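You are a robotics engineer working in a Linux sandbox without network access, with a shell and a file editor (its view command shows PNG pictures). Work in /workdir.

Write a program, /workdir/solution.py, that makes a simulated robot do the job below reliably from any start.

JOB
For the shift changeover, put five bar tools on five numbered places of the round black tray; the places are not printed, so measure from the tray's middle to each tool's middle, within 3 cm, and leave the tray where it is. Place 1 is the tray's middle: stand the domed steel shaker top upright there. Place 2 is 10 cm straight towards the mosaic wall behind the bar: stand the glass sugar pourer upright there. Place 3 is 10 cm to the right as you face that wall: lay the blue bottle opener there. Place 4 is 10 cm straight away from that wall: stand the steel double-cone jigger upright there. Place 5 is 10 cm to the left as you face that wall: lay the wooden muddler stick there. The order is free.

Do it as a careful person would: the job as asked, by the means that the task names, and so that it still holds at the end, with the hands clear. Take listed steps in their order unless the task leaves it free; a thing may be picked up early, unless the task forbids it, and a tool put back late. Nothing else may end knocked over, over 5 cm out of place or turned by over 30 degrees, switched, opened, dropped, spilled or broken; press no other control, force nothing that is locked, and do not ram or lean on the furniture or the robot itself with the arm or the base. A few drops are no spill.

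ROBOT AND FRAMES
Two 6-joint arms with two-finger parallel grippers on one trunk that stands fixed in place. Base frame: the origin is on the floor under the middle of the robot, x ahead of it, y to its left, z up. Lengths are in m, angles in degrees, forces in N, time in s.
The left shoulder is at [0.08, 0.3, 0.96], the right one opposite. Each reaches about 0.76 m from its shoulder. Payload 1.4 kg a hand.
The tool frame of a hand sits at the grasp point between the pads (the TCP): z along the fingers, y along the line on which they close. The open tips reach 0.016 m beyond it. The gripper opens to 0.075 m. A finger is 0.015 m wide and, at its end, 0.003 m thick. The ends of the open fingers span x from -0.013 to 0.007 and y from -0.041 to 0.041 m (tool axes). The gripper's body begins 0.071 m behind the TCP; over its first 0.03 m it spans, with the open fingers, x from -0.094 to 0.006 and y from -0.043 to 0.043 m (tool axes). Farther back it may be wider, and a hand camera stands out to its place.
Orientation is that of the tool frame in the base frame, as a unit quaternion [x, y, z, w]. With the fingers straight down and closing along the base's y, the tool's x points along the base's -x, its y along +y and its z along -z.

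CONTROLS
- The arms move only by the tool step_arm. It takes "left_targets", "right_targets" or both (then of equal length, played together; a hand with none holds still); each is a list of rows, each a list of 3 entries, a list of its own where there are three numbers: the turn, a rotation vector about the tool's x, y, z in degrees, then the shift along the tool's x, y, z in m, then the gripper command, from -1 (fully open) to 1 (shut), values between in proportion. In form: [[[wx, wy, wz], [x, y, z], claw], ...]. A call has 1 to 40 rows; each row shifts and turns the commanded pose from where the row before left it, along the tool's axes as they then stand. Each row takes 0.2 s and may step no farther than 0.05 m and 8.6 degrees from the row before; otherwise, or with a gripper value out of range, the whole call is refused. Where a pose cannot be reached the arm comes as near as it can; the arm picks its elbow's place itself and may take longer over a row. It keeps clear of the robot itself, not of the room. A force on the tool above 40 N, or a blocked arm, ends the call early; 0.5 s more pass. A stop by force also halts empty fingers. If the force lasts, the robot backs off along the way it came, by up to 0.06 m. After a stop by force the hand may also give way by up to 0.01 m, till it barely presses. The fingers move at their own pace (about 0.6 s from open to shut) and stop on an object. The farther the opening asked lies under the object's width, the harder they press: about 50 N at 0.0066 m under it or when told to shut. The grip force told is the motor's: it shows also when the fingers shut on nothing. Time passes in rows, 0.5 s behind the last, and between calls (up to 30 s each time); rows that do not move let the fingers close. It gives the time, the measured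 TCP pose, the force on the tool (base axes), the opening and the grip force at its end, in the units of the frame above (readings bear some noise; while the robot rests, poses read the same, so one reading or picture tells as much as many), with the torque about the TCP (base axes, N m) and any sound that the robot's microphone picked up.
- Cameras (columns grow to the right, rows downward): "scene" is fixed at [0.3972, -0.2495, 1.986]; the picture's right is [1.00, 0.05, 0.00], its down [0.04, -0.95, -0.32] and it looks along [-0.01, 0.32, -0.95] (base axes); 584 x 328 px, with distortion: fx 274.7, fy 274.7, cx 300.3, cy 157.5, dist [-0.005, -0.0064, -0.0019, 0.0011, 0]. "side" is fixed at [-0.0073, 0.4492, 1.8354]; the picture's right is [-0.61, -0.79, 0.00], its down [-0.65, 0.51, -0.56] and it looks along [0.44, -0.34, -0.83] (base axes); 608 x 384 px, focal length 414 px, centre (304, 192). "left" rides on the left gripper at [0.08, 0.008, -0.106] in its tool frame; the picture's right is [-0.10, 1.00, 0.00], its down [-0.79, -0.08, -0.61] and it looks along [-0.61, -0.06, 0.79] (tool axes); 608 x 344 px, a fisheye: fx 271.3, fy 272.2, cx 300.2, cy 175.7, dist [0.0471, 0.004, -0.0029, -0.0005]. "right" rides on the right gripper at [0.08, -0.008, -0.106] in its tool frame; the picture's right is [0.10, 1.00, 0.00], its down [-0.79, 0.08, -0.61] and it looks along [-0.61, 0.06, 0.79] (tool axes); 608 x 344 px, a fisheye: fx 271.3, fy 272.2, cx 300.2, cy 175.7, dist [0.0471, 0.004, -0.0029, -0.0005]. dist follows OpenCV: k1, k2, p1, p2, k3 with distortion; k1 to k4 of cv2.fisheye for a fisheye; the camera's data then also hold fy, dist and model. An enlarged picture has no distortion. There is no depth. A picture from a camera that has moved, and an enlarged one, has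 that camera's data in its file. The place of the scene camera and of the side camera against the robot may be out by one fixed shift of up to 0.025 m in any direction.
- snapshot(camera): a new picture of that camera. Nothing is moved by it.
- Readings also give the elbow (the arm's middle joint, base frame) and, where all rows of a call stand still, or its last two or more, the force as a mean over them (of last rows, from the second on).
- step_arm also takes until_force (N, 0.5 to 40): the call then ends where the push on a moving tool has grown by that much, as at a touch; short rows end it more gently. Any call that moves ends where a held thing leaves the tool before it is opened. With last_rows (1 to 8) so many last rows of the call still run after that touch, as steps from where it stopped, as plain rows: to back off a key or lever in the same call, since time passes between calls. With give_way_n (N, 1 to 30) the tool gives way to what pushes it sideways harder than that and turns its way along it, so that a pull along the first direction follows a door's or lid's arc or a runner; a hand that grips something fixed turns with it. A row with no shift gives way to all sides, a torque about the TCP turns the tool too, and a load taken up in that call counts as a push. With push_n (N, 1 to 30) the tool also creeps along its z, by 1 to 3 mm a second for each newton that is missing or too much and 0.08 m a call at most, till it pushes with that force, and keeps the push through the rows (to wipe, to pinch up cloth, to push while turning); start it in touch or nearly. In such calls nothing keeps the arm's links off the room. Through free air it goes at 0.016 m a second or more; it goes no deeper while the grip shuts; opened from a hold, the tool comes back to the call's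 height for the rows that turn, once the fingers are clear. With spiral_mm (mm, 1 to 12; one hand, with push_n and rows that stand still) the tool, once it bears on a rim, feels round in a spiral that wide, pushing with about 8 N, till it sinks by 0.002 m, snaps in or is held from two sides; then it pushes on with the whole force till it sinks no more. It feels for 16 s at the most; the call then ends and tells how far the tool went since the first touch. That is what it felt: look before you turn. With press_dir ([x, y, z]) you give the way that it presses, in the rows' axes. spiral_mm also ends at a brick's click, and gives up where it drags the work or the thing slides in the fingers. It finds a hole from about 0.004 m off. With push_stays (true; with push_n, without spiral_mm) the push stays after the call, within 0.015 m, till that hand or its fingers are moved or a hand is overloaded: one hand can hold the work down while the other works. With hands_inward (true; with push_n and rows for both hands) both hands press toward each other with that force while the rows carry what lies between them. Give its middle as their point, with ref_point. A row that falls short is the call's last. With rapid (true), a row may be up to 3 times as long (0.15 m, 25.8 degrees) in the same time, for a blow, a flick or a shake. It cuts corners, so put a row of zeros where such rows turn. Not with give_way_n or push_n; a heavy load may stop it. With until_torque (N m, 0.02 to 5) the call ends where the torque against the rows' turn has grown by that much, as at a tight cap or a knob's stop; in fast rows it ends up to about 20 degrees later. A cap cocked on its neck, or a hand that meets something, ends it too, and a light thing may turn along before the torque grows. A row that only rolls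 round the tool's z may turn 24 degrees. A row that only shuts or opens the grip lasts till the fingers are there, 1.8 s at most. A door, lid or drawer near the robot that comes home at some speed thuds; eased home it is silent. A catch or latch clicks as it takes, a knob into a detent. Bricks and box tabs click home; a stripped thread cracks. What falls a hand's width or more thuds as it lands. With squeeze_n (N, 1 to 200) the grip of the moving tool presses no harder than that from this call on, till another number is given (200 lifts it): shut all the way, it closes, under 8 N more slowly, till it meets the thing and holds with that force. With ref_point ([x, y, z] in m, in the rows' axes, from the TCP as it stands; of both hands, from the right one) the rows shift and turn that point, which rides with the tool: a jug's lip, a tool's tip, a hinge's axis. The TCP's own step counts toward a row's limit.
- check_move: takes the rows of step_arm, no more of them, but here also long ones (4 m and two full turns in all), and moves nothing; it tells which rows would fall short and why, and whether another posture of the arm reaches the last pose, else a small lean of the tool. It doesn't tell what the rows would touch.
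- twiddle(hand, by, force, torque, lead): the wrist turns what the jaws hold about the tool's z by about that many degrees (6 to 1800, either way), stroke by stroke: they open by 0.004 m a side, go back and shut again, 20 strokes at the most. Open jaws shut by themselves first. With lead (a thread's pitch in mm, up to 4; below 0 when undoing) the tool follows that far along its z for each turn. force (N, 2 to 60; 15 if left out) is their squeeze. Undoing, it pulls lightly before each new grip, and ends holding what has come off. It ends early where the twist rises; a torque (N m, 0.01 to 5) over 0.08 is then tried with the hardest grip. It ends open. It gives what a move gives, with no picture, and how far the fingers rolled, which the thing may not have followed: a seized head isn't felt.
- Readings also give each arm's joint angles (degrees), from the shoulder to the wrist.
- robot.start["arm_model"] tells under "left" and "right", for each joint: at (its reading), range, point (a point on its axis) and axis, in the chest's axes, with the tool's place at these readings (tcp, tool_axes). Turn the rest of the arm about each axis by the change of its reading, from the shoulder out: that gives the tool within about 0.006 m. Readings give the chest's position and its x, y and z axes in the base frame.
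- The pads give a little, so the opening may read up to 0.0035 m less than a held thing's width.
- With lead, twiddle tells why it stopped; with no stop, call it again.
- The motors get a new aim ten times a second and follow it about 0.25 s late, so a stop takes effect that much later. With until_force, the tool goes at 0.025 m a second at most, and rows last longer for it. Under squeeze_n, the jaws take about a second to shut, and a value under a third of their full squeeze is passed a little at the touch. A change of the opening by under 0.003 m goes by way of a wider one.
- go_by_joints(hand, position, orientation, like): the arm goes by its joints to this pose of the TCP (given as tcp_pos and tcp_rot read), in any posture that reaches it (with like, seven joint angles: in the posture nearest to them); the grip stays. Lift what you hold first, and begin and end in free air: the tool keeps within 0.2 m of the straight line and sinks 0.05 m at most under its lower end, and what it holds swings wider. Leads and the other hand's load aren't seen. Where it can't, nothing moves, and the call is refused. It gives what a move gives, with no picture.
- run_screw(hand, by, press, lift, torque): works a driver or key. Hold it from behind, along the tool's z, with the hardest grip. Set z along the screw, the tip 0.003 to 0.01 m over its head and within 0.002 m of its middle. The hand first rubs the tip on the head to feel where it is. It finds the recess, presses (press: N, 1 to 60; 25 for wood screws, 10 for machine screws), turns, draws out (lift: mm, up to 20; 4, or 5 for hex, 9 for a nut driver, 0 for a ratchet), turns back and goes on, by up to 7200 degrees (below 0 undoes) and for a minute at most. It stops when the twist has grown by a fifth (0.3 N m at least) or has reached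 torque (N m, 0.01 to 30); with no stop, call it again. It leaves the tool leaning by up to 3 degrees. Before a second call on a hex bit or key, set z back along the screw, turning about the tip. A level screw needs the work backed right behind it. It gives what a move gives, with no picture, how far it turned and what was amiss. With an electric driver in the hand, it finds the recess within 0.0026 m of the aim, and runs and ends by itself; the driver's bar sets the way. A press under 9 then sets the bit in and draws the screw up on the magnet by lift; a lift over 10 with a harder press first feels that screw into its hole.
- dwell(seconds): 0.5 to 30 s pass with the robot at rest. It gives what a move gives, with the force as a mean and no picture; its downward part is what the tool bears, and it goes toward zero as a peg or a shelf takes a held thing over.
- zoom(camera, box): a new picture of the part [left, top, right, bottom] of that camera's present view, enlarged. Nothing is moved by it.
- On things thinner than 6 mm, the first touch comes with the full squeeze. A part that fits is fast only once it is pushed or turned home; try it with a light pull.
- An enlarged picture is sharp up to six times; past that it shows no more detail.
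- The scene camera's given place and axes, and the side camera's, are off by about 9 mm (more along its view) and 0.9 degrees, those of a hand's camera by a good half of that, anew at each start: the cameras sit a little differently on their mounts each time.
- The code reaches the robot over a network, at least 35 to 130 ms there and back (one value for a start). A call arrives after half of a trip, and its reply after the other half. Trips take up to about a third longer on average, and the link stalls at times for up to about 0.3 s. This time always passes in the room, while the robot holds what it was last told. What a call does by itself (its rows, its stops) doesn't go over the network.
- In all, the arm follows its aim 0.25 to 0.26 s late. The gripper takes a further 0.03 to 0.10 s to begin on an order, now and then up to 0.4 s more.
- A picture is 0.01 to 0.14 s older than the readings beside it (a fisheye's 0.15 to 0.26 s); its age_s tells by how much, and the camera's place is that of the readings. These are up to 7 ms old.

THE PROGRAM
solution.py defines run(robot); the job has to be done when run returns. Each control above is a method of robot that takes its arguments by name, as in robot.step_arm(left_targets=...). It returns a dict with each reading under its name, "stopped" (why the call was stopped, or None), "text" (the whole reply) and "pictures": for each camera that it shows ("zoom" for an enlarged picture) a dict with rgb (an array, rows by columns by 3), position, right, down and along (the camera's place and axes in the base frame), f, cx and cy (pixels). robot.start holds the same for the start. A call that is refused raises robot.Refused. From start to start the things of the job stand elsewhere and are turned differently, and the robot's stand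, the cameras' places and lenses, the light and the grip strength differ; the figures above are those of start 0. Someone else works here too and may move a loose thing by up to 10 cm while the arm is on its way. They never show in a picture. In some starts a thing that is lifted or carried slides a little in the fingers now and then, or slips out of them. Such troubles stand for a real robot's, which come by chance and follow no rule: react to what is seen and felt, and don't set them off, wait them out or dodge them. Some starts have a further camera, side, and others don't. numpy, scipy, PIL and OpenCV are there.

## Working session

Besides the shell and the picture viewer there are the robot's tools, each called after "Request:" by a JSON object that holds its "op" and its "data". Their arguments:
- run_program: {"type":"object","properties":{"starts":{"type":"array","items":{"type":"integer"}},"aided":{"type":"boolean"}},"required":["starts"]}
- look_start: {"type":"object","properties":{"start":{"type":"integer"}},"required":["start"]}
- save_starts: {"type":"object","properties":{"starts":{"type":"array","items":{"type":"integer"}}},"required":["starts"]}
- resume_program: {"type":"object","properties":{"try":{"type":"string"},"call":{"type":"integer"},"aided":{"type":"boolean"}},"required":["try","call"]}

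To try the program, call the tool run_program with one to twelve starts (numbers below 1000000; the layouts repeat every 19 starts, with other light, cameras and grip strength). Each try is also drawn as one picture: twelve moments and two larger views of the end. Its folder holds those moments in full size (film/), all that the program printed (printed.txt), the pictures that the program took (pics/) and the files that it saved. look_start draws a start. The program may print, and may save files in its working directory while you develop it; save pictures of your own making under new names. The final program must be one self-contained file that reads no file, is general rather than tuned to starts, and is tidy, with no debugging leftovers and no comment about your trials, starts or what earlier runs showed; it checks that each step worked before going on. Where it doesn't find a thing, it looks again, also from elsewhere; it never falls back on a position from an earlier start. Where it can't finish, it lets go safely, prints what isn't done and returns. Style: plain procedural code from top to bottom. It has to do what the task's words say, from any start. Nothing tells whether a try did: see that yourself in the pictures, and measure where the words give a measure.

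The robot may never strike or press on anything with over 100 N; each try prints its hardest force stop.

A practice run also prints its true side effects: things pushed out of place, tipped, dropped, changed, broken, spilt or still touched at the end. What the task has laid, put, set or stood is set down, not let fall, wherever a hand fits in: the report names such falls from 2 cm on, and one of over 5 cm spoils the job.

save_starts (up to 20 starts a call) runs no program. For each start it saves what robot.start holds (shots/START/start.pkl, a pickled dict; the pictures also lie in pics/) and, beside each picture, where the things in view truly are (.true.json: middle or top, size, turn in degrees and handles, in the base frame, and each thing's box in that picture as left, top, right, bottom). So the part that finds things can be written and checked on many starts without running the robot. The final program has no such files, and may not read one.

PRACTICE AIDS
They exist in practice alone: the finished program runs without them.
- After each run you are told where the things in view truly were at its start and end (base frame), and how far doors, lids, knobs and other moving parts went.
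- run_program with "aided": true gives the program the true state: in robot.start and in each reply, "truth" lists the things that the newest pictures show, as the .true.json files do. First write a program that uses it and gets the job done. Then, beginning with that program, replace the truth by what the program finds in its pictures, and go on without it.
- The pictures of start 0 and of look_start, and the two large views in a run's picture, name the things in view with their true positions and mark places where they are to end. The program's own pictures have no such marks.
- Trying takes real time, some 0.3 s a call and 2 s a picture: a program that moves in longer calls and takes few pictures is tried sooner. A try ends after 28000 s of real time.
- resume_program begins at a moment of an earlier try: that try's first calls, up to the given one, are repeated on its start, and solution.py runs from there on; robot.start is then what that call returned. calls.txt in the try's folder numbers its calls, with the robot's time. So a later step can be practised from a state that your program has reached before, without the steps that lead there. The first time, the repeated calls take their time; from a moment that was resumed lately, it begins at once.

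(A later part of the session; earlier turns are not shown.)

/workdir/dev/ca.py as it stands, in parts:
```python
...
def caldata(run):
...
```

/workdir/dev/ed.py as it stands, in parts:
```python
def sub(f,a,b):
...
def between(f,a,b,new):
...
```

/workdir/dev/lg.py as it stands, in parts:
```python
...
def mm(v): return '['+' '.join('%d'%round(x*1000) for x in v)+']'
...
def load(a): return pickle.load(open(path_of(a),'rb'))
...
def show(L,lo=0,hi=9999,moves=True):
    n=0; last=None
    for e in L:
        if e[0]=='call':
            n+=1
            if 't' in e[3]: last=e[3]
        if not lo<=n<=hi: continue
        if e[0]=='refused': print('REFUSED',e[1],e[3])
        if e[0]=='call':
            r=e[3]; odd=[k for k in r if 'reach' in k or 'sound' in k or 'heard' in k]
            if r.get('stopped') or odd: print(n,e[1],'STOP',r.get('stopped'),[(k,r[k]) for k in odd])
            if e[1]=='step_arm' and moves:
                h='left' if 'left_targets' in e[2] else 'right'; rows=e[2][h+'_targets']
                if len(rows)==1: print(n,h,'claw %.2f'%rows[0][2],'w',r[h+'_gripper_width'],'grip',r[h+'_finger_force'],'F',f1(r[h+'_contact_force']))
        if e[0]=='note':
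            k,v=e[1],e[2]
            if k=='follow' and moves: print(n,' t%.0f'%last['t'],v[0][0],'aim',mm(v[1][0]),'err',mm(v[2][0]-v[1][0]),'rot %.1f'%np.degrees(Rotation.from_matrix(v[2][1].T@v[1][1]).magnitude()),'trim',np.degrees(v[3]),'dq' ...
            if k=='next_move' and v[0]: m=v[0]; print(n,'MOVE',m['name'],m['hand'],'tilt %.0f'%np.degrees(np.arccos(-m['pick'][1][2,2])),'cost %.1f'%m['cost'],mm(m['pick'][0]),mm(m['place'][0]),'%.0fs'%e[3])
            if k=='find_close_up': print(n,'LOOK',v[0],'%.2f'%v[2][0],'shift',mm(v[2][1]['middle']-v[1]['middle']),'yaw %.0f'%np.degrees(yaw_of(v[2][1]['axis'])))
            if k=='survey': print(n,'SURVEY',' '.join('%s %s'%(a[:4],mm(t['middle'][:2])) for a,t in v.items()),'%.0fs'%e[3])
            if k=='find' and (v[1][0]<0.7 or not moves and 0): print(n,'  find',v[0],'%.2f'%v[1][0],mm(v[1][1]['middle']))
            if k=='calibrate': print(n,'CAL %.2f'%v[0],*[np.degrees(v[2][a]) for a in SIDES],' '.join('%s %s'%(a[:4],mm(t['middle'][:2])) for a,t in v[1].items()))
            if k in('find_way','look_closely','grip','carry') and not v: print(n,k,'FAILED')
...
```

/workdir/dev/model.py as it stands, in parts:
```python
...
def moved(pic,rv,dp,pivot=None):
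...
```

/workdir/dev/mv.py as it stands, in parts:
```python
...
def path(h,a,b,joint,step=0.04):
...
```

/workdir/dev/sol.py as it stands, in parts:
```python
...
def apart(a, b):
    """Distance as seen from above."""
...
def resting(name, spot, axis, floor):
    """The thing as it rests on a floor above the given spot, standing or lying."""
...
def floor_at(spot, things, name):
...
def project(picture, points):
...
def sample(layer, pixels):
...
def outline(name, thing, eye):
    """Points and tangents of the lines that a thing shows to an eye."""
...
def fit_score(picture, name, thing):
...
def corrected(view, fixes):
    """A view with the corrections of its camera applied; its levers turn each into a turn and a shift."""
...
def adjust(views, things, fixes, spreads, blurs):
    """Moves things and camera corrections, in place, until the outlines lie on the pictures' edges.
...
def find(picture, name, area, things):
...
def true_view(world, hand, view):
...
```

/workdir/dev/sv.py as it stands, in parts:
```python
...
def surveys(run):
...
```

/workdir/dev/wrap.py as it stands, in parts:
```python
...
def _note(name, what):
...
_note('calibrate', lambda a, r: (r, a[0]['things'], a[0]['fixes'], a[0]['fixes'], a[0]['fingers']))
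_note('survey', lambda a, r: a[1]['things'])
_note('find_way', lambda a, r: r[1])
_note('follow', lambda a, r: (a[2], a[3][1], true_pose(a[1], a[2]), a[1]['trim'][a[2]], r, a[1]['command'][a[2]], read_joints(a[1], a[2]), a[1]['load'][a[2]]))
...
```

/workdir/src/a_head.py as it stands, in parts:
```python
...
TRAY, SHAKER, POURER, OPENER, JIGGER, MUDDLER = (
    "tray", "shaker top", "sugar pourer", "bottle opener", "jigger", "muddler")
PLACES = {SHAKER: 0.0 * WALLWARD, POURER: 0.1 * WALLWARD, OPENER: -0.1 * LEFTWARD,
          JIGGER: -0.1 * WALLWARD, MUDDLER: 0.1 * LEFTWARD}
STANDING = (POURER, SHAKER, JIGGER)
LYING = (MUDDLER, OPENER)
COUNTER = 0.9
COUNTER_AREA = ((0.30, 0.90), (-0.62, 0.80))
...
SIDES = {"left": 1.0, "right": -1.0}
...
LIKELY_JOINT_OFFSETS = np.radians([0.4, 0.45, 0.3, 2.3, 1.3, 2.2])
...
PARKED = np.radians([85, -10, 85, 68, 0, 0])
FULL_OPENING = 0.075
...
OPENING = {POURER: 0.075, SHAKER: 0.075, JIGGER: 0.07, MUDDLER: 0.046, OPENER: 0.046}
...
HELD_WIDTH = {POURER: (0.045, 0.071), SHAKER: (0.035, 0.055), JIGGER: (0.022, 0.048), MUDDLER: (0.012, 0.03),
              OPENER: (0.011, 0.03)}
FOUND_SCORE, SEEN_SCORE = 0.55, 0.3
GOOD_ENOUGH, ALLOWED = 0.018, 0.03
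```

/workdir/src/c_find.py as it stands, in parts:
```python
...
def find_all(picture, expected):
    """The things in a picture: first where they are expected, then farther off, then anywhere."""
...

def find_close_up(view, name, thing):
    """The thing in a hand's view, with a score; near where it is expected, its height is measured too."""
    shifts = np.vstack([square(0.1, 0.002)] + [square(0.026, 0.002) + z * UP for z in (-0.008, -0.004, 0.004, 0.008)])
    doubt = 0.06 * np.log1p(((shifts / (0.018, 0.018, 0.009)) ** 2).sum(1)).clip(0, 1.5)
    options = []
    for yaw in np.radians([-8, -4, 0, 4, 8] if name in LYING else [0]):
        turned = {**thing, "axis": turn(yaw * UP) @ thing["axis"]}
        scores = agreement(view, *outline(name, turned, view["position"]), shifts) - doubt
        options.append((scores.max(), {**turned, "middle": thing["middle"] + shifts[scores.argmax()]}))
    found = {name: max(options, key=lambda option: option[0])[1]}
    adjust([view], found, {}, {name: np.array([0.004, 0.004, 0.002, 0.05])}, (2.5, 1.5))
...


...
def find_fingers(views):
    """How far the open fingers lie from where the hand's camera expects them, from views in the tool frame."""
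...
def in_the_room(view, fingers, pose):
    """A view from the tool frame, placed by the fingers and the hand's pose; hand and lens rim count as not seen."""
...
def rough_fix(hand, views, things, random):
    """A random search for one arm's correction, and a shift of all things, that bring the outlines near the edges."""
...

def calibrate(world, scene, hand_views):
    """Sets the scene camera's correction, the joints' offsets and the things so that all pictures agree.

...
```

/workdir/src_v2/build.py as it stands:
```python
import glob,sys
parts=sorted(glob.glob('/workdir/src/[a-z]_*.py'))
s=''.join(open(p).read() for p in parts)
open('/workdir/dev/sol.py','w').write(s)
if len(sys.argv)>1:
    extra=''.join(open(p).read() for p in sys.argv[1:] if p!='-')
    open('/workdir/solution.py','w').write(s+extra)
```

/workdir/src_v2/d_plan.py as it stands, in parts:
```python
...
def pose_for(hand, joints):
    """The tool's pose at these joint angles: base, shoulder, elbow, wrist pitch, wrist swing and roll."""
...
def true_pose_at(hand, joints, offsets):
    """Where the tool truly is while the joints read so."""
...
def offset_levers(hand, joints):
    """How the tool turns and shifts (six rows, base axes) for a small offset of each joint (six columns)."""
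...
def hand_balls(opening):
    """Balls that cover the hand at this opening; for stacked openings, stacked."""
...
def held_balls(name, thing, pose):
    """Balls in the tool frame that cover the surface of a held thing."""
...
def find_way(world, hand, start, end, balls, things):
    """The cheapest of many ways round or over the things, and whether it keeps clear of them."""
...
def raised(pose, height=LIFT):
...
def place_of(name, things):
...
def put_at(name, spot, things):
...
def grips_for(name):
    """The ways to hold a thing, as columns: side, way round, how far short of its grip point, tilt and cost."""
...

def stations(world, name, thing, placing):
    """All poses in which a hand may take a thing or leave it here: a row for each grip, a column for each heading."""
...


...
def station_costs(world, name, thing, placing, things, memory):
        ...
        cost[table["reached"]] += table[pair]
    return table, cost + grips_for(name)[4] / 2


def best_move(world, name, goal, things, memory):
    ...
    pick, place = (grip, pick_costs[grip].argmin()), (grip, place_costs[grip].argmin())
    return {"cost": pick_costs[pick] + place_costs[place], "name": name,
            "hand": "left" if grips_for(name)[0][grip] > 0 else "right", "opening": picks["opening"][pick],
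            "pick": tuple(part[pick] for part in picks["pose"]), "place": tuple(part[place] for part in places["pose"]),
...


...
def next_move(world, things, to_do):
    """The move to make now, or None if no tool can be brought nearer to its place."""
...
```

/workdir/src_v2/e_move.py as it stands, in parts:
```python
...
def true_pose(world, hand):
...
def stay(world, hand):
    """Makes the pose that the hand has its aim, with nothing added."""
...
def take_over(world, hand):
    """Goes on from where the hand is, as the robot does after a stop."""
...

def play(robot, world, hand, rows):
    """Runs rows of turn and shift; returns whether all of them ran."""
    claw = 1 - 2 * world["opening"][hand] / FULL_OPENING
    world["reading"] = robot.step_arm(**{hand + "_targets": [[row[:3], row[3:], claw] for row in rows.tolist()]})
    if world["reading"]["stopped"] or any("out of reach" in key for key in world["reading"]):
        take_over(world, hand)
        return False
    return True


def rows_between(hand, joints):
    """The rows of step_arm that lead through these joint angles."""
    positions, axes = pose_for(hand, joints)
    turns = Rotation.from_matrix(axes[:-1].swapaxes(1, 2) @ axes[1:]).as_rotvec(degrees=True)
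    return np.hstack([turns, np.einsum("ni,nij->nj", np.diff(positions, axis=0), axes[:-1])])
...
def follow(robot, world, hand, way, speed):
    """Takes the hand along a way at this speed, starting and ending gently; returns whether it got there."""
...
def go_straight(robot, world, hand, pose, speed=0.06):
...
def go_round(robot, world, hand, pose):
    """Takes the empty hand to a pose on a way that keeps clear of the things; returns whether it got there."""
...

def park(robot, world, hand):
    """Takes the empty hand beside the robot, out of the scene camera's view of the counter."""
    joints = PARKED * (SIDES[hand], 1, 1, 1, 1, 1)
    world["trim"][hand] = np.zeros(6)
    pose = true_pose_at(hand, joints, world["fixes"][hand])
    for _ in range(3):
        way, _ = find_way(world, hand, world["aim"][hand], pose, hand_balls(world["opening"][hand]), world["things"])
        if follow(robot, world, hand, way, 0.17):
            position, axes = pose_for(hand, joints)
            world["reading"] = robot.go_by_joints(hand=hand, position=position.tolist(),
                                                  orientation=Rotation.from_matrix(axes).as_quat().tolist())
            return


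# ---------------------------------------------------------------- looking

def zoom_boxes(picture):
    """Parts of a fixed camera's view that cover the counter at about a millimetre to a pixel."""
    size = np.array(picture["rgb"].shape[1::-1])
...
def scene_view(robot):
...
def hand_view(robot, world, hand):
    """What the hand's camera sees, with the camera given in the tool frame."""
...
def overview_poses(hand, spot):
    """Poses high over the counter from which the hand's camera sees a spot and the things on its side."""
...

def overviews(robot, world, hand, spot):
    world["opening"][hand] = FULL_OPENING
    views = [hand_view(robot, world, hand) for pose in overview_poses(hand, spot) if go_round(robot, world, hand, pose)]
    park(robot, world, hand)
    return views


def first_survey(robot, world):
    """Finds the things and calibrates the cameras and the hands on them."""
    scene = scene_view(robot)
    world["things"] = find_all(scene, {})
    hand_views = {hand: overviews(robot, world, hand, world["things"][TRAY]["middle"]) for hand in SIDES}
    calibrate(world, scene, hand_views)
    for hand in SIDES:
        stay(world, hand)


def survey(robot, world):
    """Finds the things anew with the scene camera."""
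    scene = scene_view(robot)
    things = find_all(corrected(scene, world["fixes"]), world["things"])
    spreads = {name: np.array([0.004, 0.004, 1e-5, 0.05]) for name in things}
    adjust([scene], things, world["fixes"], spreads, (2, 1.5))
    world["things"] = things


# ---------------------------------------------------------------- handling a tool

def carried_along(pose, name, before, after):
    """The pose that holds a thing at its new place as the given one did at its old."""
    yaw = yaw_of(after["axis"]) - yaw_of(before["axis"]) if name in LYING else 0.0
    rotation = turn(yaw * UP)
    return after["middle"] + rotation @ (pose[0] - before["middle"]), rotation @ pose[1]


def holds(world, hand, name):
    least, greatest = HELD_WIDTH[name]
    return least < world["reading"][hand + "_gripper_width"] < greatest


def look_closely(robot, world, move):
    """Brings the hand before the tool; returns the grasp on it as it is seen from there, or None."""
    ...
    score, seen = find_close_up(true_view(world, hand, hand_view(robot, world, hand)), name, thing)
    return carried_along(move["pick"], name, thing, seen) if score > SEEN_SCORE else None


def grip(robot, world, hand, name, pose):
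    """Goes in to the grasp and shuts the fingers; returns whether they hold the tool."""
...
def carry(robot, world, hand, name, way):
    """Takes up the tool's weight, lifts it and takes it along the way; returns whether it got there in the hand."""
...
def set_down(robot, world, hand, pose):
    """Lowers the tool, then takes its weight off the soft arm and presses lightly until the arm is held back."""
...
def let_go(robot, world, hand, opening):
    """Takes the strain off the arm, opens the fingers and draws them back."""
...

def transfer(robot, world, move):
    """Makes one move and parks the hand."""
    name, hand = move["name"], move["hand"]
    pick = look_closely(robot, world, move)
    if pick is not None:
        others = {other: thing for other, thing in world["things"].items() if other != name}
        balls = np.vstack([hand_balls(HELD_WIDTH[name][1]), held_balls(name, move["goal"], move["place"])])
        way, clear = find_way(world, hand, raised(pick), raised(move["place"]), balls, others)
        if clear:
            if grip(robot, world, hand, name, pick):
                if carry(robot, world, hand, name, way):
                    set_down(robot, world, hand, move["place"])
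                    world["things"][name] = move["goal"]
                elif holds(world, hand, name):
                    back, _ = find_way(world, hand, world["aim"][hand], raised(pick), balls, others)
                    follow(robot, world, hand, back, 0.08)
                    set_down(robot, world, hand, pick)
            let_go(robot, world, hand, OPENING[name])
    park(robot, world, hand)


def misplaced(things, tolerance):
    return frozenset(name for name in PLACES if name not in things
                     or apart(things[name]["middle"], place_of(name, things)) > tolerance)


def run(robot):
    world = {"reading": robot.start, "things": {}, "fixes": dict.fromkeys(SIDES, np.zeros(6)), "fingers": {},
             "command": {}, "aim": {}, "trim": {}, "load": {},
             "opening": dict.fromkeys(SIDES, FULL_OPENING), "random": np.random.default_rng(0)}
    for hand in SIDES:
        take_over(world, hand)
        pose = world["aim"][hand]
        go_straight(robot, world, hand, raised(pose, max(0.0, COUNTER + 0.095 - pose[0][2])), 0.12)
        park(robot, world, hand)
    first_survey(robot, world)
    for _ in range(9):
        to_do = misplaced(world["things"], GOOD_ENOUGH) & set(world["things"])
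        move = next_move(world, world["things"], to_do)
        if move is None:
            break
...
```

```bash
cd /workdir/dev; cat > sv2.py <<'E'
from sv import *
runs=sorted(os.path.basename(os.path.dirname(f)) for f in glob.glob('/workdir/runs/%s_*/log.pkl'%sys.argv[2]))
for run in runs[int(sys.argv[1])::2]:
    L=load(run); c=[e for e in L if e[0]=='note' and e[1]=='calibrate'][0][2]; W=dict(fixes=c[2],fingers=c[4]); T=c[1]
    sc,HV=caldata(run)
    for h in SIDES:
      for k,v in enumerate(HV[h]):
        v=true_view(W,h,v); out=[]
        for n in (TRAY,*LYING,*STANDING):
            F={a:b for a,b in T.items() if a!=n}
            s,t=find(v,n,COUNTER_AREA,F); e=apart(t['middle'],T[n]['middle'])
            u=project(v,T[n]['middle'])[None,None]; vis=sample(v['seen'],u)[0,0]>.5
            out.append('%s %s%.2f %-4s'%(n[:4],'v' if vis else ' ',s,'%d'%(e*1000) if e<.02 else 'X'))
        print(run,h[0],k,' '.join(out),flush=True)
E
timeout 560 python sv2.py 0 '018' > o0 & timeout 560 python sv2.py 1 '018' > o1; wait; cat o0 o1
```

```text
018_start12 l 0 tray v0.78 5    mudd v0.94 5    bott v0.58 X    suga v0.63 X    shak v0.73 14   jigg v0.56 4   
018_start12 l 1 tray v0.81 1    mudd  0.74 3    bott v0.48 X    suga v0.50 3    shak v0.64 10   jigg v0.55 4   
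018_start12 l 2 tray v0.82 2    mudd v0.94 0    bott v0.58 X    suga v0.64 3    shak v0.73 13   jigg v0.55 X   
018_start12 r 0 tray v0.80 6    mudd v0.74 11   bott v0.78 2    suga  0.39 X    shak v0.82 2    jigg  0.55 X   
018_start12 r 1 tray v0.89 1    mudd v0.73 10   bott  0.35 X    suga v0.83 7    shak  0.76 1    jigg  0.52 X   
018_start12 r 2 tray v0.85 2    mudd v0.79 9    bott  0.35 X    suga v0.81 7    shak v0.86 3    jigg v0.45 X   
018_start15 l 0 tray v0.80 5    mudd v0.83 3    bott v0.61 X    suga v0.66 X    shak  0.62 X    jigg v0.66 1   
018_start15 l 1 tray v0.81 1    mudd v0.45 0    bott v0.43 X    suga v0.76 4    shak v0.69 2    jigg  0.47 X   
018_start15 l 2 tray v0.87 0    mudd v0.85 1    bott v0.53 1    suga v0.71 2    shak v0.75 4    jigg v0.57 X   
018_start15 r 0 tray  0.60 10   mudd v0.70 8    bott v0.72 3    suga v0.72 X    shak v0.68 3    jigg v0.50 X   
018_start15 r 1 tray v0.88 1    mudd  0.61 5    bott  0.59 X    suga v0.83 6    shak  0.43 X    jigg  0.58 X   
018_start15 r 2 tray v0.84 2    mudd v0.73 8    bott  0.43 X    suga v0.76 3    shak  0.82 2    jigg v0.74 X   
018_start18 l 0 tray v0.71 6    mudd v0.00 X    bott v0.39 X    suga  0.29 X    shak v0.65 11   jigg v0.69 2   
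018_start18 l 1 tray v0.85 1    mudd v0.78 3    bott v0.51 2    suga v0.56 1    shak v0.62 9    jigg  0.38 X   
018_start18 l 2 tray v0.78 0    mudd v0.04 X    bott v0.50 16   suga  0.33 2    shak v0.56 8    jigg v0.47 2   
018_start18 r 0 tray v0.81 4    mudd  0.00 X    bott v0.71 2    suga v0.80 6    shak v0.71 6    jigg  0.36 X   
018_start18 r 1 tray v0.85 2    mudd v0.73 6    bott  0.42 X    suga v0.83 6    shak v0.75 2    jigg v0.46 X   
018_start18 r 2 tray v0.80 3    mudd v0.69 4    bott v0.71 6    suga v0.77 7    shak v0.63 3    jigg  0.47 X   
018_start20 l 0 tray v0.80 4    mudd v0.43 X    bott v0.58 X    suga  0.40 X    shak v0.73 14   jigg v0.71 3   
018_start20 l 1 tray v0.79 3    mudd v0.36 X    bott v0.45 X    suga v0.50 4    shak v0.61 14   jigg v0.66 3   
018_start13 l 0 tray v0.79 7    mudd v0.58 4    bott v0.56 X    suga v0.59 X    shak v0.69 19   jigg v0.55 4   
018_start13 l 1 tray v0.85 2    mudd v0.87 3    bott v0.43 X    suga  0.20 X    shak v0.72 3    jigg v0.72 4   
018_start13 l 2 tray v0.86 2    mudd v0.70 0    bott v0.45 X    suga v0.64 5    shak v0.70 5    jigg v0.60 X   
018_start13 r 0 tray v0.70 8    mudd v0.07 X    bott v0.45 X    suga v0.54 15   shak v0.54 7    jigg v0.49 X   
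018_start13 r 1 tray v0.85 1    mudd v0.53 X    bott v0.71 4    suga v0.63 4    shak v0.63 3    jigg  0.62 X   
018_start13 r 2 tray v0.77 1    mudd v0.00 X    bott v0.40 X    suga v0.65 7    shak v0.66 X    jigg v0.58 X   
018_start16 l 0 tray v0.67 5    mudd v0.43 X    bott v0.46 X    suga  0.26 X    shak v0.53 X    jigg v0.78 4   
018_start16 l 1 tray v0.84 1    mudd v0.80 1    bott v0.66 X    suga v0.61 8    shak  0.59 X    jigg  0.41 X   
018_start16 l 2 tray v0.75 3    mudd v0.31 X    bott v0.55 X    suga v0.56 6    shak v0.60 2    jigg v0.71 1   
018_start16 r 0 tray v0.78 4    mudd v0.70 4    bott v0.66 X    suga  0.24 3    shak v0.50 0    jigg v0.36 X   
018_start16 r 1 tray v0.84 2    mudd v0.66 X    bott  0.36 X    suga v0.77 11   shak v0.64 X    jigg  0.39 X   
018_start16 r 2 tray v0.84 1    mudd v0.74 X    bott v0.63 4    suga v0.61 8    shak v0.52 3    jigg v0.43 X   
018_start19 l 0 tray v0.76 4    mudd v0.54 5    bott v0.36 17   suga v0.61 13   shak v0.66 9    jigg v0.88 3   
018_start19 l 1 tray v0.78 3    mudd  0.30 X    bott v0.28 3    suga  0.26 X    shak v0.76 3    jigg  0.52 X   
018_start19 l 2 tray v0.78 0    mudd v0.56 7    bott v0.37 X    suga v0.79 0    shak v0.71 10   jigg  0.37 X   
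018_start19 r 0 tray v0.75 6    mudd v0.61 16   bott v0.74 2    suga v0.80 6    shak v0.81 4    jigg v0.36 X   
018_start19 r 1 tray v0.88 2    mudd v0.68 X    bott  0.23 X    suga v0.84 5    shak  0.69 X    jigg v0.56 X   
018_start19 r 2 tray v0.85 1    mudd v0.66 8    bott v0.75 0    suga v0.84 3    shak v0.77 2    jigg v0.55 X   
018_start8 l 0 tray v0.80 5    mudd v0.85 2    bott v0.22 7    suga v0.59 X    shak v0.68 14   jigg v0.71 2   
018_start8 l 1 tray v0.87 1    mudd v0.76 5    bott v0.18 X    suga  0.36 X    shak v0.67 6    jigg v0.79 1   
```

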